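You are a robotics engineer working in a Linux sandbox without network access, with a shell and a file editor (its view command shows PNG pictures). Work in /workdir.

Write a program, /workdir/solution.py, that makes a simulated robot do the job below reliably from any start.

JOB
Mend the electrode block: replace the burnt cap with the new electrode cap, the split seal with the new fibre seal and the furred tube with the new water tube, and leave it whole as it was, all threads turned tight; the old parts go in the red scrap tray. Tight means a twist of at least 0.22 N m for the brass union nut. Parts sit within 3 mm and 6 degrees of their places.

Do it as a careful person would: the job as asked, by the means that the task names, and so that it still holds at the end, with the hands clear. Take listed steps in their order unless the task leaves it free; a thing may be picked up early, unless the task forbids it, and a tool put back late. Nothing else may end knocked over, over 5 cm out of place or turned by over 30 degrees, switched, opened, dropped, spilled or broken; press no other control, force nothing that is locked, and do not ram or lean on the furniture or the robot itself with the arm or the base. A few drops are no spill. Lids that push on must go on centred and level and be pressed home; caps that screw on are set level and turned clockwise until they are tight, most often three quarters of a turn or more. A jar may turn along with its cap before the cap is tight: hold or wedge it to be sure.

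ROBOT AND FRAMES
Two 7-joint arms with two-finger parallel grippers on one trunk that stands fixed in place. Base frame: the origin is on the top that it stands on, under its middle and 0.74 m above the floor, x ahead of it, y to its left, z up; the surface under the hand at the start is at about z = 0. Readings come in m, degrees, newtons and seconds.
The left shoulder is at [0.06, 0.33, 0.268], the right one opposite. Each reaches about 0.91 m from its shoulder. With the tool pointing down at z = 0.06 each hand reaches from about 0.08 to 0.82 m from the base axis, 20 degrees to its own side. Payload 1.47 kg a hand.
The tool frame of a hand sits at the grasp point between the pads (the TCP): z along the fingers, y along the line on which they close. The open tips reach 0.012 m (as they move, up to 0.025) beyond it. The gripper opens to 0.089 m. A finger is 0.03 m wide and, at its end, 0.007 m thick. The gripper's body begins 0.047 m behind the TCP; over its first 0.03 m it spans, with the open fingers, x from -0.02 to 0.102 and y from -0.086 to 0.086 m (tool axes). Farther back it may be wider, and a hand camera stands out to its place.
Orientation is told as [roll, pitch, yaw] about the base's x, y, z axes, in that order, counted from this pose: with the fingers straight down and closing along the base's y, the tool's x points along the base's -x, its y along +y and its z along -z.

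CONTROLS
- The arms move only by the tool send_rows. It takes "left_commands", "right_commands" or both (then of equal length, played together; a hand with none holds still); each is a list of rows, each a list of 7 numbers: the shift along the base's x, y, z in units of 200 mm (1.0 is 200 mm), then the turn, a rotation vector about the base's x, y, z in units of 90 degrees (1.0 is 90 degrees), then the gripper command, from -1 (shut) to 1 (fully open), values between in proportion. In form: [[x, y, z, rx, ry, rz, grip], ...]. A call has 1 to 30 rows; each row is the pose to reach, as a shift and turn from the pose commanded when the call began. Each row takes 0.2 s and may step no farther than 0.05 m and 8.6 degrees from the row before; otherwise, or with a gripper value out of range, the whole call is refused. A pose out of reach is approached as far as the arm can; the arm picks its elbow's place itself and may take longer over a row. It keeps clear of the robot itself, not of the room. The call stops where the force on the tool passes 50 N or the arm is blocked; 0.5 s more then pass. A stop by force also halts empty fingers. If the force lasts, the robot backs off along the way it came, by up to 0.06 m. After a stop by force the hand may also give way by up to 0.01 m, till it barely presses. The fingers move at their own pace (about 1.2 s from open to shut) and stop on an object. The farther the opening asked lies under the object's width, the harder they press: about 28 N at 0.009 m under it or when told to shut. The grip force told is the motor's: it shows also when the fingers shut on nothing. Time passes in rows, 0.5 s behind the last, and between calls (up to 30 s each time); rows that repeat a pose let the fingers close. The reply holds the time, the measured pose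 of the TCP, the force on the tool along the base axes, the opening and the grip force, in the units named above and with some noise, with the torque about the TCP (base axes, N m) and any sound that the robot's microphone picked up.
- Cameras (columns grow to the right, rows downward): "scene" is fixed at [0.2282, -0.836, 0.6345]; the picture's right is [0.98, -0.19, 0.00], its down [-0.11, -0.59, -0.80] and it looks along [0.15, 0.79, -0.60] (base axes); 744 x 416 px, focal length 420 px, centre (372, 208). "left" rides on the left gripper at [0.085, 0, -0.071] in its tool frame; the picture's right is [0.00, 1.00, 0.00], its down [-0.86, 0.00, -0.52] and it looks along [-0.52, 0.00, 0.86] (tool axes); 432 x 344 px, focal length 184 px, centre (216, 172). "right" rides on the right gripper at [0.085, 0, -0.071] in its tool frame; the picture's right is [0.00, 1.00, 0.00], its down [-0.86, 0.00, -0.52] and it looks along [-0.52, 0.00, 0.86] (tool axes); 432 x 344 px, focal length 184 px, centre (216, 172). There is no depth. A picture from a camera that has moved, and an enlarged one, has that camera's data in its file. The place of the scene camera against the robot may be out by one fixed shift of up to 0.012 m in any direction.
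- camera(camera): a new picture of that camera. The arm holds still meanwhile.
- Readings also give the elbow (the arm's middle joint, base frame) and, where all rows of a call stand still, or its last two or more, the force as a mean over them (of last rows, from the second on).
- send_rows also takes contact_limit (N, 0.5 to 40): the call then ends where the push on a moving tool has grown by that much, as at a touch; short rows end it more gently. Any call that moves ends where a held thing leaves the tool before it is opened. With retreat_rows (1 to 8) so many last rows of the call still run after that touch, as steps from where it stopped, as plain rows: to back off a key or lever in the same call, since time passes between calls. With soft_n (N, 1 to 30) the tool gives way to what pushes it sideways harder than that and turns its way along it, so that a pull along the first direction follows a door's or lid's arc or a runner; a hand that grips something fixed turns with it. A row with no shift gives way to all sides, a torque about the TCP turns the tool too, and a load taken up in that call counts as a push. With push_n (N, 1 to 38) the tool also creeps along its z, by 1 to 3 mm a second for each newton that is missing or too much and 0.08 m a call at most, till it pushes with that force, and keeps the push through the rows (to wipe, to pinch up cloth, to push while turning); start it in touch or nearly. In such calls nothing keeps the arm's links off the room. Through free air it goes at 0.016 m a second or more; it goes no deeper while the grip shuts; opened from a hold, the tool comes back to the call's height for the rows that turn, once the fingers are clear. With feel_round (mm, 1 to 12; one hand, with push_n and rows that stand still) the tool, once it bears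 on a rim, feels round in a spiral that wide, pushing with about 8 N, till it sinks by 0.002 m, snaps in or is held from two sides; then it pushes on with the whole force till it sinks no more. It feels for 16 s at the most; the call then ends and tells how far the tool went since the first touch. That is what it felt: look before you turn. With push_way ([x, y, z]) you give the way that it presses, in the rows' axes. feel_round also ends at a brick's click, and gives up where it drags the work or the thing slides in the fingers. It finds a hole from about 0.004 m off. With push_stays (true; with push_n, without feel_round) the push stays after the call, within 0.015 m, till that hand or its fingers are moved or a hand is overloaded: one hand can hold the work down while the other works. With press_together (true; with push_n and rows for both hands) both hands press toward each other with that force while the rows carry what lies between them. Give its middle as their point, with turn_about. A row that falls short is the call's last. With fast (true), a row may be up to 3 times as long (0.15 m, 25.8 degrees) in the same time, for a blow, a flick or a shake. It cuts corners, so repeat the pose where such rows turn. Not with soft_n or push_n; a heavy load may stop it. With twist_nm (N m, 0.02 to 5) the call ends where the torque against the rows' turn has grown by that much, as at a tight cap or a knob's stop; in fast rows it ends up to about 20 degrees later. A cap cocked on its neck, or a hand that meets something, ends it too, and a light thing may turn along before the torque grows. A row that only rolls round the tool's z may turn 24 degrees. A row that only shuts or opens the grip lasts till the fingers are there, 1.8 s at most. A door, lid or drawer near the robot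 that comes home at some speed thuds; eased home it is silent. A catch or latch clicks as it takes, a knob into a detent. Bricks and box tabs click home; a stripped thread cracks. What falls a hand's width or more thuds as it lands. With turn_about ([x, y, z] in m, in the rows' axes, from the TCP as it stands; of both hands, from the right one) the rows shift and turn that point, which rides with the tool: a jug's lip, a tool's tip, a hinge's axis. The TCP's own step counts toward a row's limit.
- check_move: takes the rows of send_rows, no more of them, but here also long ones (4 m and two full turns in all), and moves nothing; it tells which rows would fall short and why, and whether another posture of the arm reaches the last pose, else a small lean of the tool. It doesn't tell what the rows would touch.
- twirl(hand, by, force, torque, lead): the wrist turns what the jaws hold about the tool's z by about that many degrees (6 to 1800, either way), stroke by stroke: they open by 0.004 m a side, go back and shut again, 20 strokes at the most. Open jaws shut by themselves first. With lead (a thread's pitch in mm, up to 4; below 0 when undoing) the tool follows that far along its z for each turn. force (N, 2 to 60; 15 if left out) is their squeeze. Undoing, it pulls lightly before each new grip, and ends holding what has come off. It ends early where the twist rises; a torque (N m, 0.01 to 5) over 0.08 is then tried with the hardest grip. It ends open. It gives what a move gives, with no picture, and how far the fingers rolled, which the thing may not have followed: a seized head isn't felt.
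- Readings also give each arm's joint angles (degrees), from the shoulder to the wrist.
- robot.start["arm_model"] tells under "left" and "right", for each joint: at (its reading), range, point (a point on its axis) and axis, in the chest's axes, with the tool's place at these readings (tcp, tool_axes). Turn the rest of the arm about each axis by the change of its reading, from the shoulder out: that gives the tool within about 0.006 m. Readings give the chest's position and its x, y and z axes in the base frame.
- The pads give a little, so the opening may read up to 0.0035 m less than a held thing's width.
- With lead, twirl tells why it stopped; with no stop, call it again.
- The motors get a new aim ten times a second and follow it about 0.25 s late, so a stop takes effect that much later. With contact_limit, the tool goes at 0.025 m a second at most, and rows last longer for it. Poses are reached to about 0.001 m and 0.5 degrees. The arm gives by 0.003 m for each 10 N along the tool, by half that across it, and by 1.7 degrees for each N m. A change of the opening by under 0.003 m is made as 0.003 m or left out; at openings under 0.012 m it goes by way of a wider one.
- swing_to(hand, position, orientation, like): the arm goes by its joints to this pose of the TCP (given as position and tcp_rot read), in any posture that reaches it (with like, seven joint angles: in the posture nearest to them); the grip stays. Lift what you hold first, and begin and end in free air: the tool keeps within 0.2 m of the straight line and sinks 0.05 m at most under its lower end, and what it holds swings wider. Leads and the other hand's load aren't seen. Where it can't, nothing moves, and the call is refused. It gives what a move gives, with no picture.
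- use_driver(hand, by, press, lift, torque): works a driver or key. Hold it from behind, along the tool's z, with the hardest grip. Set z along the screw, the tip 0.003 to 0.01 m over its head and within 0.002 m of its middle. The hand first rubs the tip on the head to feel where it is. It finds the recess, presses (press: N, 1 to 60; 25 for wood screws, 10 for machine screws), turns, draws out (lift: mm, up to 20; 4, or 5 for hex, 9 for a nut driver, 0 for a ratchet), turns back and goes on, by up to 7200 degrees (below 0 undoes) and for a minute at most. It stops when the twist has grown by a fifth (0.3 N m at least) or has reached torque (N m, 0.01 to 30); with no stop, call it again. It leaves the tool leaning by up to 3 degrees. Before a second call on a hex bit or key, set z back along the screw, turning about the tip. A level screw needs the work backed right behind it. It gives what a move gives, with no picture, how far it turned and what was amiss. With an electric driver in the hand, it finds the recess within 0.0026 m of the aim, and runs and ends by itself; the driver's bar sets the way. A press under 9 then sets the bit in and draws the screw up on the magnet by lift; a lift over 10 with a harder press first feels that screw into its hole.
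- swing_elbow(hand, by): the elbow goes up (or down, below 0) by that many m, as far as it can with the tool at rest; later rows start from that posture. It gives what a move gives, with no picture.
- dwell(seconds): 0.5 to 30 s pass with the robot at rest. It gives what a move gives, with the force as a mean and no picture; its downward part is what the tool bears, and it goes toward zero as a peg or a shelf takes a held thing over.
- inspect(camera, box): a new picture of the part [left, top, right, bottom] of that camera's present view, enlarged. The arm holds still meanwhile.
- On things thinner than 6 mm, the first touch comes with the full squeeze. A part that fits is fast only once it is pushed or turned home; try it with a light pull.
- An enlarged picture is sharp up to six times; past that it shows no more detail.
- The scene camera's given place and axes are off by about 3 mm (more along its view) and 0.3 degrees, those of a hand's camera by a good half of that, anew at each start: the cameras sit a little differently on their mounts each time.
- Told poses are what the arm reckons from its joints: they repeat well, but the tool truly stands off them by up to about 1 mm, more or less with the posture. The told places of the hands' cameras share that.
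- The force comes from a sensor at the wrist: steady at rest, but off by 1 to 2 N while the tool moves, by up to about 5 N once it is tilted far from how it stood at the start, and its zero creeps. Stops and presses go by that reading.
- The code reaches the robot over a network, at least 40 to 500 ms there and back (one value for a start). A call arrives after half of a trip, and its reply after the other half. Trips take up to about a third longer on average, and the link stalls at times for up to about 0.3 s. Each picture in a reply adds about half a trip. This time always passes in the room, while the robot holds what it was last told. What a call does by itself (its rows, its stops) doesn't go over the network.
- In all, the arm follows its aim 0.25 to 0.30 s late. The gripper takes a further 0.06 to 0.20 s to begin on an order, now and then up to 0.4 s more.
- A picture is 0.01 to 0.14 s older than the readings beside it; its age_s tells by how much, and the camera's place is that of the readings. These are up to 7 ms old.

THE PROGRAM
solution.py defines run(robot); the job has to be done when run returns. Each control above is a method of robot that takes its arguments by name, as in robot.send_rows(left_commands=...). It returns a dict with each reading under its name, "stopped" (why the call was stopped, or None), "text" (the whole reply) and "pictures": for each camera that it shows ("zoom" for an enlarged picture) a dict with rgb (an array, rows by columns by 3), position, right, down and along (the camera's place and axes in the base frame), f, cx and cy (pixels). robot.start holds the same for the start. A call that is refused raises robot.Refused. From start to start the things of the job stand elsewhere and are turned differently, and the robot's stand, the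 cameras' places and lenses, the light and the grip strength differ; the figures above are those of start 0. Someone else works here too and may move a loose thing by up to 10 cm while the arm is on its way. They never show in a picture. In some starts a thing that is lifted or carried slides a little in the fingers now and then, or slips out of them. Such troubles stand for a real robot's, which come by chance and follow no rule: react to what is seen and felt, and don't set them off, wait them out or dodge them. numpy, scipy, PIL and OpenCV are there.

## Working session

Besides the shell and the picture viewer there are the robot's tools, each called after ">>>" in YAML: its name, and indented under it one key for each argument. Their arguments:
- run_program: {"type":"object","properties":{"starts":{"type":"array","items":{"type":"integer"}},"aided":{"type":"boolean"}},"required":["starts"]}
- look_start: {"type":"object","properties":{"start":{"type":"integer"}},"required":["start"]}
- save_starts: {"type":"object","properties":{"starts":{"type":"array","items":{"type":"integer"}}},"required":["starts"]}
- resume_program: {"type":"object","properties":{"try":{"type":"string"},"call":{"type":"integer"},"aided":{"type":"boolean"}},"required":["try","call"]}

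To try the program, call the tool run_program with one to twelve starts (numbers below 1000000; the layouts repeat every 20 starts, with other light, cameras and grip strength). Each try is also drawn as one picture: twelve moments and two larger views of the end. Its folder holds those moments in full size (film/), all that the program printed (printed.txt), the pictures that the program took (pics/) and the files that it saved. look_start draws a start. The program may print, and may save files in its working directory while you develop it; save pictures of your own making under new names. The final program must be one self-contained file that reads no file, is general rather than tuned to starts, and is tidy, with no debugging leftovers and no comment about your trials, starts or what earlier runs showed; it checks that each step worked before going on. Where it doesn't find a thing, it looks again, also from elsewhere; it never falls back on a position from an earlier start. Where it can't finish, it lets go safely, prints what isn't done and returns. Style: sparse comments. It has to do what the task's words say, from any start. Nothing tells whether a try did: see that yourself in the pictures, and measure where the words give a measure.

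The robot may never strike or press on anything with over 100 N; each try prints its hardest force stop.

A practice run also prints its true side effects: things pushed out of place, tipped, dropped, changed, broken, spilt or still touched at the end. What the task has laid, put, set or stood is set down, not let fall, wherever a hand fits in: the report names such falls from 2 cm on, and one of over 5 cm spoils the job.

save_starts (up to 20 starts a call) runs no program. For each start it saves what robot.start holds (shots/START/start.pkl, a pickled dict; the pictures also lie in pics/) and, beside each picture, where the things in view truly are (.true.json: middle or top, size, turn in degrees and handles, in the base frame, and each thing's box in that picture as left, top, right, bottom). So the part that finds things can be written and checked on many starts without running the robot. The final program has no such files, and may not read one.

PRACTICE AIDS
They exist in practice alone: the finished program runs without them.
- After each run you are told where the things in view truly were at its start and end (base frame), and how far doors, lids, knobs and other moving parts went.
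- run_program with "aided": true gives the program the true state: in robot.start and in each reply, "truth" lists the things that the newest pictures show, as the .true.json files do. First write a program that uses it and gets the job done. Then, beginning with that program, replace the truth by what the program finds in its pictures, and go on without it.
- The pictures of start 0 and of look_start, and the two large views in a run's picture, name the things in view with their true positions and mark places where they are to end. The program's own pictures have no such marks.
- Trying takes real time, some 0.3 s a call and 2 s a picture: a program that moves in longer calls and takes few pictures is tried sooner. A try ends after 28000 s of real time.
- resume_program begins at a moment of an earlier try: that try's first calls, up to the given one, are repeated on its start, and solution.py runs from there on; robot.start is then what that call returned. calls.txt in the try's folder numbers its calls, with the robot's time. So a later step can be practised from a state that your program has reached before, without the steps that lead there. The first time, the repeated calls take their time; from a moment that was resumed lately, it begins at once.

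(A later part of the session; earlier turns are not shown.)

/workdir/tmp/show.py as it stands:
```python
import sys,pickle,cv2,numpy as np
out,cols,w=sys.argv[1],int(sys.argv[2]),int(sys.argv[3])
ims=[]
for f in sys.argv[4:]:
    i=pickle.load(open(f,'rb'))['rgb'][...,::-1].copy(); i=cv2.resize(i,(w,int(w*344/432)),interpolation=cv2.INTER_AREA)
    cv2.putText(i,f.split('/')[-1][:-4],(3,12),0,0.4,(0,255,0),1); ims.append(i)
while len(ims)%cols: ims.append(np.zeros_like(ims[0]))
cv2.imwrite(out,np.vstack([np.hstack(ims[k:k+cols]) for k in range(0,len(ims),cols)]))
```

>>> run_program:
  starts: [1,4,6,9,12,14]
  aided: true

```text
start 1: the program ran to its end; ended at 1166 s after 647 calls; force stops 0; side effects: none; picture: runs/072_start1/film.png
truly, at the start (base frame, m): electrode shank middle [0.4, 0.155, 0.081], turned -90.0 degrees; fibre seal middle [0.225, 0.451, 0.028], turned -104.0 degrees; electrode shank middle [0.4, 0.085, 0.081], turned -90.0 degrees; water tube middle [0.328, 0.362, 0.032], turned -104.0 degrees; electrode shank middle [0.4, 0.015, 0.081], turned -90.0 degrees; electrode shank middle [0.4, -0.055, 0.081], turned -90.0 degrees; brass union nut middle [0.4, 0.155, 0.065], turned -90.0 degrees; electrode cap middle [0.508, -0.042, 0.011], turned 115.0 degrees; brass union nut middle [0.4, 0.085, 0.065], turned -90.0 degrees; electrode cap middle [0.4, 0.085, 0.117], turned -90.0 degrees; brass union nut middle [0.4, 0.015, 0.065], turned -90.0 degrees; electrode cap middle [0.4, 0.015, 0.117], turned -90.0 degrees; brass union nut middle [0.4, -0.055, 0.065], turned -90.0 degrees; electrode cap middle [0.4, -0.055, 0.117], turned -90.0 degrees; burnt cap middle [0.4, 0.155, 0.117], turned -90.0 degrees; scrap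 tray top [0.367, -0.247, 0.004], turned -109.0 degrees
truly, at the end (base frame, m): electrode shank middle [0.4, 0.155, 0.081], turned -90.0 degrees; electrode shank middle [0.4, 0.085, 0.081], turned -169.0 degrees; electrode shank middle [0.4, 0.015, 0.081], turned -107.0 degrees; electrode shank middle [0.4, -0.055, 0.081], turned -90.0 degrees; brass union nut middle [0.4, 0.155, 0.065], turned -90.0 degrees; electrode cap middle [0.4, 0.155, 0.117], turned 108.0 degrees; brass union nut middle [0.4, 0.085, 0.065], turned -116.0 degrees; electrode cap middle [0.4, 0.085, 0.117], turned -169.0 degrees; brass union nut middle [0.4, 0.015, 0.065], turned 132.0 degrees; electrode cap middle [0.4, 0.015, 0.117], turned -107.0 degrees; brass union nut middle [0.4, -0.055, 0.065], turned -90.0 degrees; electrode cap middle [0.4, -0.055, 0.117], turned -90.0 degrees; burnt cap middle [0.393, -0.219, 0.015], turned -146.0 degrees; split seal middle [0.374, -0.27, 0.006], turned 28.0 degrees; scrap tray top [0.367, -0.247, 0.004], turned -109.0 degrees; grey parts board middle [0.307, 0.399, 0.013], turned -104.0 degrees
Trying again: the parts board was not where it had been.
[213s c115 p29] SLIP nut [329.99  80.08 151.9 ] 0.0 21.0
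Trying again: own drop of the nut.
[284s c152 p38] SLIP shank [399.66  84.67  68.57] 0.0195 28.2
Trying again: the shank slipped.
[301s c163 p41] NOTE slid shank [ 1.01  0.03 14.58] [-0.7  0.8] 0.55
[336s c185 p43] SLIP split seal [ 393.41 -126.55  176.67] 0.0 22.2
Trying again: own drop of the split seal.
[413s c226 p53] SLIP seal [364.6  342.28 153.73] 0.0 21.2
Trying again: own drop of the seal.
Trying again: the fingers met something at the seal.
[485s c269 p64] SLIP shank [372.12 288.55  89.42] 0.0 20.0
Trying again: own drop of the shank.
[528s c297 p68] SLIP nut [286.76  73.01 151.42] 0.0 21.4
Trying again: own drop of the nut.
[558s c312 p75] NOTE take nut [318. -28.  18.] [ 0.11 -0.99 -0.  ] [101.   0.   0.]
[590s c327 p78] NOTE take nut [ 233. -110.   18.] [ 0.92 -0.39  0.  ] [-23.  45.   0.]
[827s c450 p89] SLIP furred tube [ 388.61 -123.26  154.28] 0.0 22.4
Trying again: own drop of the furred tube.
[843s c460 p94] NOTE take furred tube [ 392. -130.   11.] [-0.24  0.92  0.3 ] [101.   0.   0.]
[866s c471 p95] NOTE lowered furred tube True [-0.03  0.08  4.72]
[891s c486 p97] SLIP tube [416.99 152.59 152.06] 0.0 22.8
Trying again: own drop of the tube.
[920s c501 p104] NOTE take tube [492. 109.   3.] [-0.83  0.55 -0.  ] [-47.   0.   0.]
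[956s c519 p107] NOTE take tube [281. 155.   5.] [ 0.38  0.92 -0.03] [-113.   45.    0.]
[1043s c573 p115] SLIP shank [372.15 288.62  89.46] 0.0 22.7
Trying again: own drop of the shank.
The block is mended.

start 4: the program ran to its end; ended at 1801 s after 875 calls; force stops 9, the hardest at 70 N; side effects: none; picture: runs/072_start4/film.png
truly, at the start (base frame, m): electrode shank middle [0.35, 0.055, 0.081], turned -90.0 degrees; fibre seal middle [0.275, 0.318, 0.028], turned -83.0 degrees; electrode shank middle [0.35, -0.015, 0.081], turned -90.0 degrees; water tube middle [0.404, 0.273, 0.032], turned -83.0 degrees; electrode shank middle [0.35, -0.085, 0.081], turned -90.0 degrees; electrode shank middle [0.35, -0.155, 0.081], turned -90.0 degrees; brass union nut middle [0.35, 0.055, 0.065], turned -90.0 degrees; electrode cap middle [0.235, -0.054, 0.011], turned -165.0 degrees; brass union nut middle [0.35, -0.015, 0.065], turned -90.0 degrees; electrode cap middle [0.35, -0.015, 0.117], turned -90.0 degrees; brass union nut middle [0.35, -0.085, 0.065], turned -90.0 degrees; electrode cap middle [0.35, -0.085, 0.117], turned -90.0 degrees; brass union nut middle [0.35, -0.155, 0.065], turned -90.0 degrees; electrode cap middle [0.35, -0.155, 0.117], turned -90.0 degrees; burnt cap middle [0.35, 0.055, 0.117], turned -90.0 degrees; scrap tray top [0.225, -0.273, 0.004], turned -68.0 degrees
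truly, at the end (base frame, m): electrode shank middle [0.35, 0.055, 0.081], turned -90.0 degrees; electrode shank middle [0.35, -0.015, 0.081], turned -55.0 degrees; electrode shank middle [0.35, -0.085, 0.081], turned -86.0 degrees; electrode shank middle [0.35, -0.155, 0.081], turned -90.0 degrees; brass union nut middle [0.35, 0.055, 0.065], turned -90.0 degrees; electrode cap middle [0.35, 0.055, 0.118], turned -145.0 degrees; brass union nut middle [0.35, -0.015, 0.065], turned 140.0 degrees; electrode cap middle [0.35, -0.015, 0.117], turned -55.0 degrees; brass union nut middle [0.349, -0.085, 0.081], turned -140.0 degrees; electrode cap middle [0.35, -0.085, 0.117], turned -89.0 degrees; brass union nut middle [0.35, -0.155, 0.065], turned -90.0 degrees; electrode cap middle [0.35, -0.155, 0.117], turned -89.0 degrees; burnt cap middle [0.249, -0.28, 0.015], turned 14.0 degrees; split seal middle [0.229, -0.235, 0.006], turned -175.0 degrees; furred tube middle [0.258, -0.261, 0.03], turned 138.0 degrees; scrap tray top [0.229, -0.274, 0.004], turned -67.0 degrees
s c67 p23] NOTE take burnt cap [ 382. -528.    7.] [-0.38  0.6   0.71] [118.   0.   0.]
[163s c77 p24] NOTE lowered burnt cap True [0.34 0.27 2.96]
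[224s c113 p34] SLIP new cap [235.61 -55.51  85.07] 0.0 22.3
Trying again: own drop of the new cap.
Trying again: the parts board was not where it had been.
[376s c180 p45] SLIP shank [471.62 219.32 122.81] 0.0 21.3
Trying again: own drop of the shank.
[424s c200 p53] NOTE take shank [523. 203.  22.] [ 0.9  -0.02 -0.43] [5. 0. 0.]
[467s c218 p56] NOTE take shank [210. 131.  12.] [ 0.92  0.39 -0.09] [23. 45.  0.]
[548s c256 p61] NOTE lowered split seal True [-0.05  0.61  2.6 ]
[587s c276 p65] SLIP seal [275.89 317.33 153.37] 0.0 22.6
Trying again: own drop of the seal.
[831s c389 p80] SLIP shank [350.96 -86.05 151.66] 0.0 21.4
Trying again: own drop of the shank.
[927s c443 p88] SLIP tube [351.26 -85.6  151.86] 0.0 22.4
Trying again: own drop of the tube.
[989s c475 p103] NOTE short [ 453.7 -144.8  177.2] [ 455.97 -147.65   79.56] [ 53.6  64.    4.1  25.2 -13.5 110.9 153.3]
[995s c479 p104] NOTE take tube [ 446. -114.    2.] [-0.35  0.94 -0.  ] [-69.  24.   0.]
[1043s c497 p107] NOTE take tube [150. -73.   3.] [-0.95  0.3  -0.01] [-18.  45.   0.]
[1155s c551 p114] SLIP nut [281.38 -89.58 152.19] 0.0 22.6
Trying again: own drop of the nut.
[1190s c566 p119] NOTE slid nut [-7.93  0.74 14.61] [25.81 -0.03] 0.52
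Trying again: the nut is not down on its seat.
Stopped: the nut was not found.
Traceback (most recent call last):
  File "solution.py", line 1621, in run
    job.mend()
    ~~~~~~~~^^
  File "solution.py", line 1590, in mend
    self.service(index)
    ~~~~~~~~~~~~^^^^^^^
  File "solution.py", line 1570, in service
    self.transfer(nut, arm, lambda: self.fit_nut(socket))
    ~~~~~~~~~~~~~^^^^^^^^^^^^^^^^^^^^^^^^^^^^^^^^^^^^^^^^
  File "solution.py", line 1651, in transfer
    _transfer(self, part, arm, deliver)
    ~~~~~~~~~^^^^^^^^^^^^^^^^^^^^^^^^^^
  File "solution.py", line 1370, in transfer
    self.persist(attempt, 10)
    ~~~~~~~~~~~~^^^^^^^^^^^^^
  File "solution.py", line 1337, in persist
    return step()
  File "solution.py", line 1361, in attempt
    self.fetch(part, arm)
    ~~~~~~~~~~^^^^^^^^^^^
  File "solution.py", line 1195, in fetch
    self.grip(part, self.find(part, arm))
                    ~~~~~~~~~^^^^^^^^^^^
  File "solution.py", line 1188, in find
    raise Missing(f"the {part.name} was not found")
<run_path>.Missing: the nut was not found
Not done: socket 3 is not closed and tight.

start 6: the program ran to its end; ended at 1594 s after 825 calls; force stops 0; side effects: none; picture: runs/072_start6/film.png
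truly, at the start (base frame, m): electrode shank middle [0.35, 0.205, 0.081], turned -90.0 degrees; fibre seal middle [0.26, 0.5, 0.028], turned -95.0 degrees; electrode shank middle [0.35, 0.135, 0.081], turned -90.0 degrees; water tube middle [0.377, 0.43, 0.032], turned -95.0 degrees; electrode shank middle [0.35, 0.065, 0.081], turned -90.0 degrees; electrode shank middle [0.35, -0.005, 0.081], turned -90.0 degrees; brass union nut middle [0.35, 0.205, 0.065], turned -90.0 degrees; electrode cap middle [0.101, 0.175, 0.011], turned -65.0 degrees; brass union nut middle [0.35, 0.135, 0.065], turned -90.0 degrees; electrode cap middle [0.35, 0.135, 0.117], turned -90.0 degrees; brass union nut middle [0.35, 0.065, 0.065], turned -90.0 degrees; electrode cap middle [0.35, 0.065, 0.117], turned -90.0 degrees; brass union nut middle [0.35, -0.005, 0.065], turned -90.0 degrees; electrode cap middle [0.35, -0.005, 0.117], turned -90.0 degrees; burnt cap middle [0.35, 0.205, 0.117], turned -90.0 degrees; scrap tray top [0.243, -0.22, 0.004], turned -77.0 degrees
truly, at the end (base frame, m): electrode shank middle [0.35, 0.205, 0.081], turned -90.0 degrees; electrode shank middle [0.35, 0.134, 0.081], turned -93.0 degrees; water tube middle [0.351, 0.065, 0.056], turned 68.0 degrees; fibre seal middle [0.35, 0.065, 0.064], turned -37.0 degrees; electrode shank middle [0.35, 0.064, 0.081], turned -121.0 degrees; electrode shank middle [0.35, -0.005, 0.081], turned -90.0 degrees; brass union nut middle [0.35, 0.205, 0.065], turned -90.0 degrees; electrode cap middle [0.35, 0.205, 0.117], turned 79.0 degrees; brass union nut middle [0.35, 0.135, 0.065], turned 0.0 degrees; electrode cap middle [0.35, 0.134, 0.117], turned -93.0 degrees; brass union nut middle [0.35, 0.065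, 0.065], turned 129.0 degrees; electrode cap middle [0.35, 0.064, 0.117], turned -121.0 degrees; brass union nut middle [0.35, -0.005, 0.065], turned -90.0 degrees; electrode cap middle [0.35, -0.005, 0.117], turned -90.0 degrees; burnt cap middle [0.252, -0.18, 0.015], turned -124.0 degrees; split seal middle [0.264, -0.235, 0.006], turned -64.0 degrees
[119s c68 p21] SLIP new cap [349.73 204.25 152.69] 0.0 22.2
Trying again: own drop of the new cap.
Trying again: the new cap was not between the fingers.
Trying again: a part is out of view.
[243s c131 p38] NOTE take new cap [223. 143.  11.] [ 0.  0. -1.] [-120.   45.    0.]
[266s c138 p38] NOTE lowered new cap True [-0.11  0.35  2.85]
[283s c145 p41] NOTE take new cap [186.  61.  10.] [ 0.34  0.84 -0.43] [70.  0.  0.]
[302s c151 p41] NOTE lowered new cap True [-0.84 -0.37  2.87]
[320s c158 p44] NOTE take new cap [222. -14.   9.] [ 0.98  0.17 -0.03] [10.  0.  0.]
[353s c174 p47] NOTE take new cap [150. -48.   9.] [ 0.96 -0.28 -0.03] [-16.  45.  -0.]
Trying again: the parts board was not where it had been.
[496s c239 p56] SLIP nut [222.68 131.98  47.9 ] 0.0 22.8
Trying again: own drop of the nut.
[530s c259 p64] NOTE take nut [258.  16.  10.] [ 0.  0. -1.] [2. 0. 0.]
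[567s c274 p67] NOTE take nut [149. -48.  10.] [ 0.  0. -1.] [ 0. 45.  0.]
[604s c287 p70] NOTE take nut [185.  19.  18.] [-0.14  0.99  0.02] [97.  0.  0.]
[640s c303 p73] NOTE take nut [150. -46.  18.] [ 0.96 -0.29 -0.  ] [-17.  45.  -0.]
[772s c375 p84] SLIP seal [361.6  358.67 154.34] 0.0 22.7
Trying again: own drop of the seal.
[854s c425 p94] SLIP nut [186.4   22.37 130.05] 0.0 21.6
Trying again: own drop of the nut.
[1060s c526 p109] SLIP shank [406.78 157.88 151.53] 0.0 21.1
Trying again: own drop of the shank.
[1135s c559 p122] NOTE take shank [579.  41.  12.] [-0.89 -0.44 -0.1 ] [-154.   45.   -0.]
[1210s c596 p126] SLIP furred tube [349.26 -11.37 153.13] 0.0 22.3
Trying again: own drop of the furred tube.
[1277s c632 p141] NOTE take furred tube [474. 134.   3.] [-0.77  0.63 -0.01] [-37.   0.   0.]
[1328s c660 p144] SLIP tube [397.39 164.57 152.39] 0.0 22.4
Trying again: own drop of the tube.
[1438s c727 p164] SLIP seal [254.61 157.16 130.02] 0.0 23.3
Trying again: own drop of the seal.
The block is mended.

start 9: the program ran to its end; ended at 1223 s after 610 calls; force stops 0; side effects: none; picture: runs/072_start9/film.png
truly, at the start (base frame, m): electrode shank middle [0.4, 0.105, 0.081], turned -90.0 degrees; fibre seal middle [0.322, 0.337, 0.028], turned -71.0 degrees; electrode shank middle [0.4, 0.035, 0.081], turned -90.0 degrees; water tube middle [0.457, 0.319, 0.032], turned -71.0 degrees; electrode shank middle [0.4, -0.035, 0.081], turned -90.0 degrees; electrode shank middle [0.4, -0.105, 0.081], turned -90.0 degrees; brass union nut middle [0.4, 0.105, 0.065], turned -90.0 degrees; electrode cap middle [0.547, -0.096, 0.011], turned 77.0 degrees; brass union nut middle [0.4, 0.035, 0.065], turned -90.0 degrees; electrode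 cap middle [0.4, 0.035, 0.117], turned -90.0 degrees; brass union nut middle [0.4, -0.035, 0.065], turned -90.0 degrees; electrode cap middle [0.4, -0.035, 0.117], turned -90.0 degrees; brass union nut middle [0.4, -0.105, 0.065], turned -90.0 degrees; electrode cap middle [0.4, -0.105, 0.117], turned -90.0 degrees; burnt cap middle [0.4, 0.105, 0.117], turned -90.0 degrees; scrap tray top [0.343, -0.324, 0.004], turned -92.0 degrees
truly, at the end (base frame, m): electrode shank middle [0.4, 0.105, 0.081], turned -90.0 degrees; electrode shank middle [0.4, 0.035, 0.081], turned -17.0 degrees; electrode shank middle [0.4, -0.035, 0.081], turned 1.0 degrees; electrode shank middle [0.4, -0.105, 0.081], turned -90.0 degrees; brass union nut middle [0.4, 0.105, 0.065], turned -90.0 degrees; electrode cap middle [0.4, 0.105, 0.117], turned -103.0 degrees; brass union nut middle [0.4, 0.035, 0.065], turned 133.0 degrees; electrode cap middle [0.4, 0.035, 0.117], turned -17.0 degrees; brass union nut middle [0.4, -0.035, 0.065], turned 133.0 degrees; electrode cap middle [0.4, -0.035, 0.117], turned 1.0 degrees; brass union nut middle [0.4, -0.105, 0.065], turned -90.0 degrees; electrode cap middle [0.4, -0.105, 0.117], turned -90.0 degrees; burnt cap middle [0.362, -0.291, 0.015], turned -129.0 degrees; split seal middle [0.36, -0.361, 0.006], turned 136.0 degrees; furred tube middle [0.327, -0.32, 0.03], turned -115.0 degrees; scrap tray top [0.343, -0.324, 0.004], turned -92.0 degrees
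[125s c67 p21] SLIP new cap [423.85  79.54 152.31] 0.0 22.9
Trying again: own drop of the new cap.
[178s c91 p31] NOTE take new cap [ 593. -184.    8.] [ 0.08  0.99 -0.12] [-95.   0.   0.]
Trying again: the fingers met something at the new cap.
[198s c99 p34] NOTE take new cap [ 593. -184.    8.] [ 0.08  0.99 -0.12] [-100.    0.    0.]
[242s c120 p37] NOTE take new cap [ 269. -157.    8.] [-0.99  0.12 -0.12] [-7.  0.  0.]
[276s c136 p40] NOTE take new cap [197. -97.   8.] [ 0.89 -0.44 -0.12] [-26.  45.   0.]
Trying again: the parts board was not where it had been.
[469s c227 p54] SLIP split seal [418.62 -11.47 158.73] 0.0 22.8
Trying again: own drop of the split seal.
[564s c282 p67] SLIP shank [514.29 212.04 152.09] 0.0 21.5
Trying again: own drop of the shank.
[597s c297 p74] NOTE take shank [558. 222.  17.] [ 0.51 -0.81 -0.28] [-57.   0.   0.]
[634s c314 p77] NOTE take shank [270. 193.  12.] [-0.56 -0.83 -0.09] [-124.   45.    0.]
[994s c483 p98] SLIP shank [514.66 168.46 152.13] 0.0 21.0
Trying again: own drop of the shank.
[1029s c498 p105] NOTE take shank [562. 160.  11.] [ 0.21 -0.97 -0.09] [101.   0.   0.]
[1062s c515 p108] NOTE take shank [281. 119.  11.] [-0.48 -0.87 -0.09] [-119.   45.    0.]
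The block is mended.

start 12: the program ran to its end; ended at 2668 s after 1265 calls; force stops 0; side effects: none; picture: runs/072_start12/film.png
truly, at the start (base frame, m): electrode shank middle [0.35, 0.105, 0.081], turned -90.0 degrees; fibre seal middle [0.279, 0.351, 0.028], turned -78.0 degrees; electrode shank middle [0.35, 0.035, 0.081], turned -90.0 degrees; water tube middle [0.41, 0.316, 0.032], turned -78.0 degrees; electrode shank middle [0.35, -0.035, 0.081], turned -90.0 degrees; electrode shank middle [0.35, -0.105, 0.081], turned -90.0 degrees; brass union nut middle [0.35, 0.105, 0.065], turned -90.0 degrees; electrode cap middle [0.117, 0.207, 0.011], turned 13.0 degrees; brass union nut middle [0.35, 0.035, 0.065], turned -90.0 degrees; electrode cap middle [0.35, 0.035, 0.117], turned -90.0 degrees; brass union nut middle [0.35, -0.035, 0.065], turned -90.0 degrees; electrode cap middle [0.35, -0.035, 0.117], turned -90.0 degrees; brass union nut middle [0.35, -0.105, 0.065], turned -90.0 degrees; electrode cap middle [0.35, -0.105, 0.117], turned -90.0 degrees; burnt cap middle [0.35, 0.105, 0.117], turned -90.0 degrees; scrap tray top [0.289, -0.349, 0.004], turned -58.0 degrees
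truly, at the end (base frame, m): electrode shank middle [0.35, 0.105, 0.081], turned -90.0 degrees; electrode shank middle [0.35, 0.035, 0.081], turned -103.0 degrees; water tube middle [0.35, -0.035, 0.056], turned 132.0 degrees; electrode shank middle [0.35, -0.035, 0.081], turned -109.0 degrees; electrode shank middle [0.35, -0.105, 0.081], turned -90.0 degrees; brass union nut middle [0.35, 0.105, 0.065], turned -90.0 degrees; electrode cap middle [0.35, 0.105, 0.117], turned -80.0 degrees; brass union nut middle [0.35, 0.035, 0.065], turned 133.0 degrees; electrode cap middle [0.35, 0.035, 0.117], turned -103.0 degrees; electrode cap middle [0.35, -0.035, 0.117], turned -110.0 degrees; brass union nut middle [0.35, -0.105, 0.065], turned -90.0 degrees; electrode cap middle [0.35, -0.105, 0.117], turned -90.0 degrees; burnt cap middle [0.319, -0.371, 0.014], turned -2.0 degrees; furred tube middle [0.275, -0.37, 0.03], turned -117.0 degrees; scrap tray top [0.289, -0.349, 0.004], turned -58.0 degrees
[71s c33 p10] SLIP burnt cap [409.7  -31.7  161.89] 0.0 22.3
Trying again: own drop of the burnt cap.
[125s c60 p23] NOTE take burnt cap [514.  65.   9.] [-0.51 -0.85 -0.14] [-119.    0.    0.]
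Trying again: the parts board was not where it had been.
[341s c154 p43] SLIP shank [378.12  61.78 151.95] 0.0 21.4
Trying again: own drop of the shank.
[414s c190 p50] SLIP split seal [373.41 -12.73 158.23] 0.0 21.9
Trying again: own drop of the split seal.
[518s c244 p64] SLIP seal [278.36 351.29 110.45] 0.0 19.1
Trying again: own drop of the seal.
[572s c275 p70] SLIP shank [452.8  177.25 151.92] 0.0 22.7
Trying again: the shank slipped.
[631s c298 p80] NOTE take shank [409. 437.  29.] [ 0.99  0.12 -0.05] [-3.  0.  0.]
[678s c315 p83] NOTE take shank [332. 516.  12.] [-0.1   0.99 -0.08] [96. 45.  0.]
[928s c436 p92] SLIP nut [274.02 -40.12 151.5 ] 0.0 22.7
Trying again: own drop of the nut.
[1359s c634 p162] SLIP shank [482.73 268.38  95.14] 0.0 21.2
Trying again: own drop of the shank.
[1454s c684 p176] NOTE take tube [383. 330.  22.] [-0.88  0.48 -0.  ] [-30.  24.   0.]
[1474s c692 p176] SLIP tube [374.3  467.11 157.91] 0.0 22.7
Trying again: own drop of the tube.
[1512s c709 p183] NOTE take tube [293. 480.   3.] [0.98 0.22 0.  ] [-167.    0.    0.]
[2465s c1168 p357] NOTE take tube [234. 528.   2.] [-0.56  0.83  0.01] [124.  45.   0.]
The block is mended.

start 14: the program ran to its end; ended at 2736 s after 1400 calls; force stops 0; side effects: none; picture: runs/072_start14/film.png
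truly, at the start (base frame, m): electrode shank middle [0.4, 0.155, 0.081], turned -90.0 degrees; fibre seal middle [0.201, 0.335, 0.028], turned -64.0 degrees; electrode shank middle [0.4, 0.085, 0.081], turned -90.0 degrees; water tube middle [0.336, 0.336, 0.032], turned -64.0 degrees; electrode shank middle [0.4, 0.015, 0.081], turned -90.0 degrees; electrode shank middle [0.4, -0.055, 0.081], turned -90.0 degrees; brass union nut middle [0.4, 0.155, 0.065], turned -90.0 degrees; electrode cap middle [0.225, 0.098, 0.011], turned -35.0 degrees; brass union nut middle [0.4, 0.085, 0.065], turned -90.0 degrees; electrode cap middle [0.4, 0.085, 0.117], turned -90.0 degrees; brass union nut middle [0.4, 0.015, 0.065], turned -90.0 degrees; electrode cap middle [0.4, 0.015, 0.117], turned -90.0 degrees; brass union nut middle [0.4, -0.055, 0.065], turned -90.0 degrees; electrode cap middle [0.4, -0.055, 0.117], turned -90.0 degrees; burnt cap middle [0.4, 0.155, 0.117], turned -90.0 degrees; scrap tray top [0.256, -0.24, 0.004], turned -95.0 degrees
truly, at the end (base frame, m): electrode shank middle [0.4, 0.155, 0.081], turned -90.0 degrees; electrode shank middle [0.4, 0.085, 0.081], turned 76.0 degrees; water tube middle [0.411, -0.007, 0.05], turned 108.0 degrees; fibre seal middle [0.226, -0.178, 0.018], turned 61.0 degrees; electrode shank middle [0.418, 0.309, 0.04], turned -77.0 degrees; electrode shank middle [0.4, -0.055, 0.081], turned -90.0 degrees; brass union nut middle [0.4, 0.155, 0.065], turned -90.0 degrees; electrode cap middle [0.4, 0.155, 0.117], turned -157.0 degrees; brass union nut middle [0.4, 0.085, 0.065], turned 42.0 degrees; electrode cap middle [0.4, 0.085, 0.117], turned 76.0 degrees; brass union nut middle [0.283, 0.011, 0.011],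 turned 107.0 degrees; electrode cap middle [0.418, 0.309, 0.075], turned -77.0 degrees; brass union nut middle [0.4, -0.055, 0.065], turned -91.0 degrees; electrode cap middle [0.4, -0.055, 0.117], turned -91.0 degrees; burnt cap middle [0.276, -0.204, 0.014], turned -179.0 degrees; split seal middle [0.269, -0.268, 0.006], turned -90.0 degrees
.011999999999999999 [425.  -20.7  54.6] [-2.6  1.1  3.9] False
[2650s c1361 p367] NOTE rake tube [410.03  -7.64  50.01] [ 0.42 -0.91  0.  ] [ 18.19 -10.5    0.  ] 0.018596651267818166 [431.7 -24.5  54.6] [-2.6  1.4  4.1] False
Trying again: the tube lay too close to a wall.
[2671s c1370 p371] NOTE take tube [410.  -7.  48.] [ 0.95  0.31 -0.02] [26. 24.  0.]
[2681s c1374 p371] NOTE rake tube [409.71  -7.31  47.75] [ 0.42 -0.91  0.  ] [ 18.19 -10.5    0.  ] 0.006 [420.2 -17.4  54.7] [-0.4 -0.8  1.8] False
[2688s c1378 p371] NOTE rake tube [409.71  -7.31  47.75] [ 0.42 -0.91  0.  ] [ 18.19 -10.5    0.  ] 0.011999999999999999 [424.9 -21.3  54.5] [-2.5  0.8  3.6] False
[2696s c1382 p371] NOTE rake tube [409.71  -7.31  47.75] [ 0.42 -0.91  0.  ] [ 18.19 -10.5    0.  ] 0.018600671243971457 [431.4 -24.7  54.7] [-0.1 -0.4  1.7] False
Trying again: the tube lay too close to a wall.
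[2717s c1391 p375] NOTE take tube [409.  -7.  50.] [ 0.95  0.31 -0.  ] [26. 24.  0.]
[2727s c1395 p375] NOTE rake tube [409.28  -7.17  49.6 ] [ 0.42 -0.91  0.  ] [ 18.19 -10.5    0.  ] 0.006 [415.3 -14.8  54.7] [-0.1 -0.8  1.8] True
Stopped: the tube lay too close to a wall.
Traceback (most recent call last):
  File "solution.py", line 1621, in run
    job.mend()
    ~~~~~~~~^^
  File "solution.py", line 1590, in mend
    self.service(index)
    ~~~~~~~~~~~~^^^^^^^
  File "solution.py", line 1559, in service
    self.transfer(part, arm, lambda: self.insert(seat, part.kind.entry, 0.004))
    ~~~~~~~~~~~~~^^^^^^^^^^^^^^^^^^^^^^^^^^^^^^^^^^^^^^^^^^^^^^^^^^^^^^^^^^^^^^
  File "solution.py", line 1651, in transfer
    _transfer(self, part, arm, deliver)
    ~~~~~~~~~^^^^^^^^^^^^^^^^^^^^^^^^^^
  File "solution.py", line 1370, in transfer
    self.persist(attempt, 10)
    ~~~~~~~~~~~~^^^^^^^^^^^^^
  File "solution.py", line 1337, in persist
    return step()
  File "solution.py", line 1361, in attempt
    self.fetch(part, arm)
    ~~~~~~~~~~^^^^^^^^^^^
  File "solution.py", line 1195, in fetch
    self.grip(part, self.find(part, arm))
    ~~~~~~~~~^^^^^^^^^^^^^^^^^^^^^^^^^^^^
  File "solution.py", line 1448, in grip
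    super().grip(part, R)
    ~~~~~~~~~~~~^^^^^^^^^
  File "solution.py", line 1659, in grip
    _grip(self, part, R)
    ~~~~~^^^^^^^^^^^^^^^
  File "solution.py", line 1228, in grip
    raise Trouble(f"the {part.name} lay too close to a wall")
<run_path>.Trouble: the tube lay too close to a wall
Not done: the furred tube is not replaced.
Not done: socket 3 is not closed and tight.
```

```bash
cd /workdir; awk -F'[ c]' '$3>=551 && $3<=620' runs/072_start4/log.txt | grep -v hyp | cut -c1-230 | head -40; ls runs/072_start4 | sed -n 116,124p
```

```text
[1155s c551 p114] SLIP nut [281.38 -89.58 152.19] 0.0 22.6
[1161s c557 p117] recognise nut [281.39 -89.54  19.  ] (array([ 282.64, -110.35,    7.11]), array([-0.43, -0.01,  0.9 ]), np.float64(0.7673675619798993))
[1172s c559 p118] locate [ 283.1  -109.91    7.58] off [0.47 0.45 0.47] q 0.56
[1172s c559 p118]    colour nut 0.99
[1179s c562 p118] grip nut 0.0371 28.1 [-0.43 -0.    0.9 ] [1.36 0.   0.  ]
[1190s c566 p119] regard nut was [-3.94  0.   34.04] [24.3  0. ] seen [-11.87   0.74  48.65] [25.81 -0.03] q [0.35 0.34 0.5  0.52 0.41 0.27]
[1190s c566 p119] NOTE slid nut [-7.93  0.74 14.61] [25.81 -0.03] 0.52
[1201s c571 p119] insert nut None [ 0.4   0.92 -3.87]
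[1224s c585 p119] screw 0 True 41.6 [ 2.1 -0.9  1.5] [0.06 0.07 0.03] 0.0331 0.4
[1250s c608 p119] twists [0.   0.   0.   0.1  0.09 0.09 0.09 0.08 0.08 0.08 0.07 0.08 0.08 0.08 0.07 0.07 0.08 0.08 0.08 0.08 0.08 0.08 0.08 0.07 0.08]
[1266s c615 p119] screw 1 True 109.3 [ 2.9 -1.1  2.4] [0.12 0.04 0.03] 0.0335 1.0
115_catch.pkl
116_both_sides.pkl
117_both_sides.pkl
118_confirm.pkl
119_regard.pkl
120_confirm.pkl
121_confirm.pkl
122_confirm.pkl
123_both_sides.pkl
```

```bash
cd /workdir && python3 tmp/show.py tmp/a.png 3 440 $(ls runs/072_start4/11[5-9]*.pkl runs/072_start4/120*.pkl)
```

```text
(no output)
```

View /workdir/tmp/a.png

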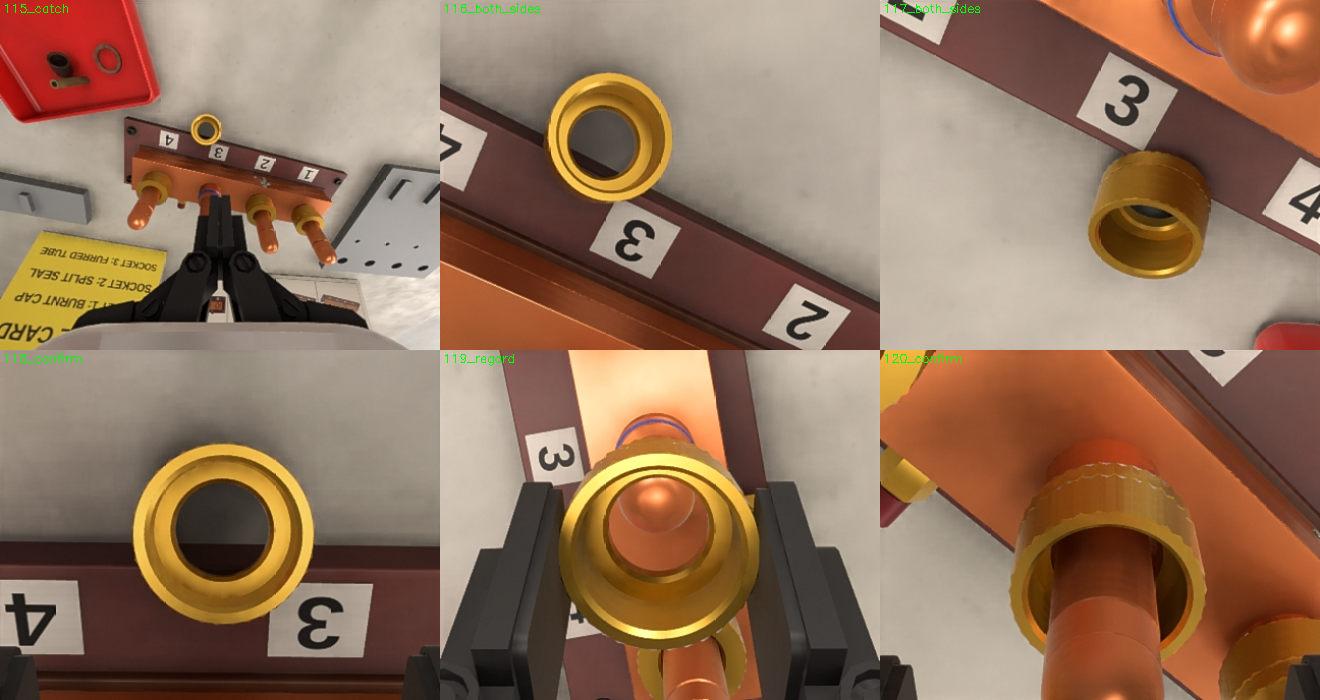

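```bash
cd /workdir && awk '$1>=567 && $1<=588' runs/072_start4/moves.txt | cut -c1-250 | sed 's/send<//; s/follow<//g' | awk 'NR<16 || /stopped/' | cut -c1-235; grep -c "50 N\|passed" runs/072_start4/moves.txt; grep -v "hyp\|rake" runs/072_start14/log.txt | grep "SLIP\|take\|recognise.*array" | cut -c1-170 | tail -32
```

```text
567 1192.2 l move (1, ([-0.32, -0.3 ,  1.95])) {} -> [349.2 -96.9 179.1] [   0.1   26.7 -100.1] F [ 0.9 -0.4 -0.4] w 0.0371 27.5 j [ 60  28   4  86 -18  88 148] 
568 1193.3 l move (1, ([-1.  , -0.32,  0.07])) {} -> [348.4 -98.  178.8] [   0.1   26.6 -100.1] F [ 1.2 -0.4 -0.2] w 0.0371 27.8 j [ 60  29   4  86 -17  88 148] 
569 1194.3 l move (1, ([-0.19,  0.87,  0.39])) {} -> [347.6 -97.1 179.9] [   0.1   26.6 -100.1] F [ 1.  -0.3  0. ] w 0.0371 27.7 j [ 60  28   4  86 -17  88 148] 
570 1195.4 l move (1, ([ 0.61, -0.03, -0.71])) {} -> [348.5 -96.3 179.6] [   0.1   26.6 -100.1] F [ 1.2 -0.3  0. ] w 0.0371 27.8 j [ 60  28   4  86 -17  88 148] 
571 1201.3 l move (25, ([  0.,   0., -74.])) {'contact_limit': 2.5} -> [348.6 -96.3 105.3] [   0.1   26.7 -100.1] F [ 1.1 -0.4 -0.2] w 0.0371 27.6 j [ 60  33   4  92 -18  78 151] 
572 1202.8 l jaws<let_go<insert (1, ([0., 0., 0.])) {} -> [348.6 -96.3 105.4] [   0.1   26.6 -100.1] F [ 1.2 -0.4  0.7] w 0.0497 0.0 j [ 60  33   4  92 -18  78 151] 
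573 1205.0 l roll<roll_to<wind (7, ([-0., -0.,  0.])) {} -> [380.3 -94.5 112.6] [-26.   -2.4 171.4] F [ 2.3 -1.4  1.8] w 0.0529 0.0 j [ 47  37  17  84 -24  84  61] stopped in row 7 (left hand): the force on the tool passed its limit at
574 1207.1 l roll<roll_to<wind (5, ([-0., -0.,  0.])) {} -> [391.3 -75.3 123.4] [  2.2  26.3 -86. ] F [1.5 4.  3. ] w 0.0475 0.1 j [ 58  34  -2  87 -14  82 155] stopped in row 5 (left hand): the force on the tool passed its limit at 53
575 1208.6 r idle_twist<tighten<fit_nut<<lambda> dwell {'seconds': 0.5} -> [ 220.9 -674.8  330.3] [  -0.1    0.2 -125.1] F [0.2 0.6 0.2] w 0.0194 0.1 j [ -62  -19   -3  119   -1   80 -119] 
576 1209.9 r idle_twist<tighten<fit_nut<<lambda> dwell {'seconds': 0.5} -> [ 220.9 -674.8  330.3] [  -0.1    0.2 -125.1] F [0.3 0.6 0.1] w 0.0194 0.0 j [ -62  -19   -3  119   -1   80 -119] 
577 1211.2 r idle_twist<tighten<fit_nut<<lambda> dwell {'seconds': 0.5} -> [ 220.9 -674.8  330.3] [  -0.1    0.2 -125.1] F [0.2 0.7 0.3] w 0.0194 0.0 j [ -62  -19   -3  119   -1   80 -119] 
578 1212.5 r idle_twist<tighten<fit_nut<<lambda> dwell {'seconds': 0.5} -> [ 220.9 -674.8  330.3] [  -0.1    0.2 -125.1] F [0.3 0.5 0.2] w 0.0194 0.1 j [ -62  -19   -3  119   -1   80 -119] 
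579 1213.9 r idle_twist<tighten<fit_nut<<lambda> dwell {'seconds': 0.5} -> [ 220.9 -674.8  330.3] [  -0.1    0.2 -125.1] F [0.2 0.8 0.3] w 0.0194 0.0 j [ -62  -19   -3  119   -1   80 -119] 
580 1215.8 l move (4, ([-41.21, -10.78, -35.3 ])) {} -> [381.6 -75.7 112. ] [ -1.2  -2.  -83. ] F [2.1 4.3 3.1] w 0.0493 0.0 j [ 49  16   2 116   2  46 146] stopped in row 4 (left hand): the force on the tool passed its limit at 53
581 1217.3 l move (2, ([-30.61, -10.58, -23.6 ])) {} -> [380.8 -75.4 112. ] [ -0.8  -2.  -82.8] F [3.4 4.6 2.1] w 0.049 0.0 j [ 49  16   2 117   2  46 147] stopped in row 2 (left hand): the force on the tool passed its limit at 53 
582 1218.9 l move (2, ([-29.81, -10.88, -23.6 ])) {} -> [379.7 -75.  112.5] [  0.2  -1.8 -82.9] F [2.9 5.6 1.9] w 0.0493 0.0 j [ 50  16   2 117   0  45 148] stopped in row 2 (left hand): the force on the tool passed its limit at 53
583 1220.5 l move (2, ([-28.71, -11.28, -24.1 ])) {} -> [378.5 -75.6 112.4] [ -0.6  -2.1 -83. ] F [2.5 5.8 2.8] w 0.0493 0.1 j [ 49  16   2 117   2  45 147] stopped in row 2 (left hand): the force on the tool passed its limit at 52
585 1224.3 l roll<tighten<fit_nut (14, ([ 0.02, -0.06, -1.67])) {'twist_nm': 0.08} -> [379.4 -80.2 114.9] [  2.    1.6 165.7] F [ 2.1 -0.9  1.5] w 0.0331 0.4 j [ 36  16  17 117  -6  45  42] stopped in row 7 (left hand): the torque grew
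9
[1805s c917 p281] NOTE take shank [504. 222.  12.] [-0.62 -0.78 -0.1 ] [51.  0.  0.]
[1824s c928 p283] recognise shank [270.23 132.39  14.  ] (array([289.42, 166.8 ,  16.28]), array([-0.47, -0.88, -0.09]), np.float64(0.7676713608391296))
[1834s c932 p284] NOTE take shank [271. 131.  12.] [-0.47 -0.88 -0.09] [-118.   45.    0.]
[1925s c979 p292] recognise seal [198.78 335.66  41.  ] (array([199.47, 334.38,  29.14]), array([-0.05,  0.01,  1.  ]), np.float64(0.8345717297679573))
[1945s c990 p295] recognise seal [202.63 336.18  41.  ] (array([199.99, 335.85,  29.  ]), array([-0.04,  0.  ,  1.  ]), np.float64(0.8406591534908471))
[1972s c1003 p296] SLIP seal [392.07 141.18 157.07] 0.0 21.7
[2000s c1020 p304] recognise seal [321.61 174.2   15.  ] (array([323.21, 174.97,   0.94]), array([ 0.01, -0.04,  1.  ]), np.float64(0.8465643754309299))
[2242s c1156 p318] SLIP shank [413.13  49.14 152.33] 0.0 21.4
[2247s c1162 p321] recognise shank [413.1   49.29  60.  ] (array([419.11,  32.49,  51.  ]), array([-0.3 , -0.27,  0.91]), np.float64(0.6736191926182529))
[2278s c1174 p326] recognise shank [408.09   1.3   60.  ] (array([398.72,  14.12,  46.21]), array([0.  , 0.01, 1.  ]), np.float64(0.7481518422687605))
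[2329s c1204 p330] SLIP furred tube [397.21  -3.55 152.66] 0.0 22.9
[2335s c1212 p334] recognise furred tube [397.18  -3.59  50.  ] (array([400.68,   6.  ,  57.9 ]), array([-0.19,  0.92,  0.35]), np.float64(0.9091673204157968))
[2345s c1214 p335] NOTE take furred tube [396.  30.  67.] [-0.19  0.92  0.35] [-78.  24.   0.]
[2394s c1242 p338] SLIP tube [399.56  15.46 129.15] 0.0 23.4
[2401s c1250 p342] recognise tube [399.62  15.55  66.  ] (array([385.31, -15.54,  50.86]), array([ 0.95,  0.31, -0.  ]), np.float64(0.9622003830988196))
[2412s c1252 p343] NOTE take tube [410.  -8.  51.] [ 0.95  0.31 -0.  ] [16. 24.  0.]
[2426s c1262 p346] recognise tube [409.63  -7.8   50.  ] (array([385.29, -15.51,  49.02]), array([ 0.95,  0.31, -0.01]), np.float64(0.9805801231423511))
[2438s c1265 p347] NOTE take tube [410.  -8.  49.] [ 0.95  0.31 -0.01] [ 6. 24. -0.]
[2452s c1275 p350] recognise tube [409.89  -7.7   50.  ] (array([385.33, -15.67,  49.81]), array([0.95, 0.31, 0.  ]), np.float64(0.9793463136048257))
[2463s c1277 p351] NOTE take tube [409.  -7.  50.] [0.95 0.31 0.  ] [26. 24. -0.]
[2496s c1296 p354] recognise tube [409.46  -7.42  50.  ] (array([385.35, -15.65,  49.21]), array([ 0.95,  0.31, -0.01]), np.float64(0.9831843817988528))
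[2508s c1298 p355] NOTE take tube [410.  -8.  49.] [ 0.95  0.31 -0.01] [26. 24.  0.]
[2542s c1317 p358] recognise tube [409.85  -7.63  50.  ] (array([385.66, -15.41,  49.59]), array([ 0.95,  0.31, -0.  ]), np.float64(0.974125015403651))
[2555s c1319 p359] NOTE take tube [410.  -8.  50.] [ 0.95  0.31 -0.  ] [26. 24.  0.]
[2580s c1334 p362] recognise tube [409.75  -7.66  50.  ] (array([385.71, -15.23,  49.14]), array([0.95, 0.31, 0.  ]), np.float64(0.9634212092281897))
[2593s c1336 p363] NOTE take tube [410.  -8.  49.] [0.95 0.31 0.  ] [26. 24. -0.]
[2612s c1347 p366] recognise tube [409.7   -7.79  50.  ] (array([386.14, -15.02,  50.14]), array([ 0.95,  0.31, -0.  ]), np.float64(0.9744233130276958))
[2624s c1349 p367] NOTE take tube [410.  -8.  50.] [ 0.95  0.31 -0.  ] [26. 24.  0.]
[2658s c1368 p370] recognise tube [410.03  -7.64  50.  ] (array([385.82, -15.01,  48.22]), array([ 0.95,  0.31, -0.02]), np.float64(0.9674964966728719))
[2671s c1370 p371] NOTE take tube [410.  -7.  48.] [ 0.95  0.31 -0.02] [26. 24.  0.]
[2705s c1389 p374] recognise tube [409.71  -7.31  50.  ] (array([385.89, -15.09,  49.72]), array([ 0.95,  0.31, -0.  ]), np.float64(0.9642484597088417))
[2717s c1391 p375] NOTE take tube [409.  -7.  50.] [ 0.95  0.31 -0.  ] [26. 24.  0.]
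```

```bash
cd /workdir && python3 tmp/show.py tmp/a.png 3 440 $(ls runs/072_start14/34[1-3]*.pkl runs/072_start14/35[3-5]*.pkl); grep -v hyp runs/072_start14/log.txt | awk -F'[ c]' '$3>=1252 && $3<=1292' | grep "rake\|felt\|grip" | cut -c1-220;  awk '$1>=1252 && $1<=1258 || $1>=1279 && $1<=1288' runs/072_start14/moves.txt | sed 's/send<//; s/follow<//g; s/ j \[.*\]//' | cut -c1-220
```

```text
[2417s c1255 p343] grip tube 0.0 22.9 [ 0.95  0.31 -0.  ] [16.02 24.23  0.  ]
[2443s c1268 p347] grip tube 0.0 22.3 [ 0.95  0.31 -0.01] [ 6.03 24.23 -0.  ]
[2474s c1281 p351] NOTE rake tube [409.46  -7.42  49.78] [ 0.42 -0.91  0.  ] [ 18.19 -10.5    0.  ] 0.006 [419.2 -17.7  54.6] [-2.6  1.8  4.6] False
[2481s c1285 p351] NOTE rake tube [409.46  -7.42  49.78] [ 0.42 -0.91  0.  ] [ 18.19 -10.5    0.  ] 0.011999999999999999 [424.8 -21.5  54.9] [-2.2  1.   3.2] False
[2487s c1289 p351] NOTE rake tube [409.46  -7.42  49.78] [ 0.42 -0.91  0.  ] [ 18.19 -10.5    0.  ] 0.018607137599200452 [421.9 -18.8  54.8] [ 0.8 -0.8  1.8] True
1253 2414.7 l move (8, ([ -8.09,  -1.14, -37.33])) {'contact_limit': 6} -> [434.8   0.7  91.1] [-0.1 24.1 16. ] F [ 0.  -0.3  1.5] w 0.0241 0.1 
1254 2416.0 l move (3, ([  1.01,  -0.44, -10.1 ])) {'contact_limit': 6} -> [435.9   0.8  81.2] [ 0.3 24.4 16.1] F [ 0.3 -0.7  1.2] w 0.0241 0.0 
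1255 2417.2 l jaws<grip<grip (1, ([0., 0., 0.])) {} -> [436.1   0.7  81.2] [ 0.3 24.4 16.2] F [ 0.1 -0.8  1.1] w 0.0 22.9 
1256 2418.4 l jaws<grip<grip (1, ([0., 0., 0.])) {} -> [436.1   0.7  81.2] [ 0.3 24.4 16.2] F [ 0.1 -0.7  1.3] w 0.0241 0.0 
1257 2421.4 l travel (11, ([-36.75,  14.2 ,  70.92])) {} -> [399.4  14.3 152.7] [ 0.  -0.1 57. ] F [-0.1 -0.3  1.6] w 0.0241 0.1 
1279 2470.3 l move (11, ([ -0.16,   0.5 , -53.5 ])) {'contact_limit': 6} -> [414.  -14.9  84.7] [  0.1  -0.1 110.9] F [-0.1 -0.8  1.4] w 0.0 22.7 
1280 2472.0 l move (5, ([  0.,   0., -10.])) {'contact_limit': 2.5} -> [414.4 -15.4  79.1] [  0.2   0.1 110.9] F [-0.1 -0.1  2.1] w 0.0 22.1 stopped in row 5 (left hand): the force on the tool changed by as much as was a
1281 2474.0 l move (7, ([ 5.2, -3. ,  0. ])) {'push_n': 3, 'push_way': [0, 0, -1], 'contact_limit': 7} -> [419.2 -17.7  79. ] [  0.1   0.3 110.7] F [-2.6  1.8  4.6] w 0.0 22.7 
1282 2475.0 l move (2, ([ 0.,  0., 10.])) {} -> [419.9 -17.9  88.3] [  0.1   0.  110.9] F [ 0.1 -0.9  1.2] w 0.0 22.7 
1283 2476.1 l move (2, ([-4.86,  2.6 , -3.1 ])) {'contact_limit': 6} -> [415.1 -15.   85.3] [  0.1   0.  110.9] F [ 0.  -0.1  1.5] w 0.0 22.6 
1284 2477.7 l move (5, ([  0.,   0., -10.])) {'contact_limit': 2.5} -> [415.1 -15.4  79.3] [  0.2   0.1 110.9] F [-0.3  0.1  2.2] w 0.0 22.6 stopped in row 5 (left hand): the force on the tool changed by as much as was a
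1285 2480.7 l move (12, ([10.39, -6.  ,  0.  ])) {'push_n': 3, 'push_way': [0, 0, -1], 'contact_limit': 7} -> [424.8 -21.5  79.3] [  0.2   0.2 110.7] F [-2.2  1.   3.2] w 0.0 22.3 
1286 2481.7 l move (2, ([ 0.,  0., 10.])) {} -> [425.  -21.6  89.2] [  0.1   0.1 110.9] F [-0.2 -0.6  1.2] w 0.0 22.5 
1287 2483.0 l move (3, ([-9.96,  6.3 , -4.  ])) {'contact_limit': 6} -> [414.7 -14.8  84.5] [  0.1   0.  110.9] F [ 0.2 -0.8  1.5] w 0.0 22.5 
1288 2484.6 l move (5, ([  0.,   0., -10.])) {'contact_limit': 2.5} -> [415.3 -15.1  79.2] [  0.2   0.1 110.8] F [-0.2  0.5  1.8] w 0.0 22.6 stopped in row 5 (left hand): the force on the tool changed by as much as was a
```

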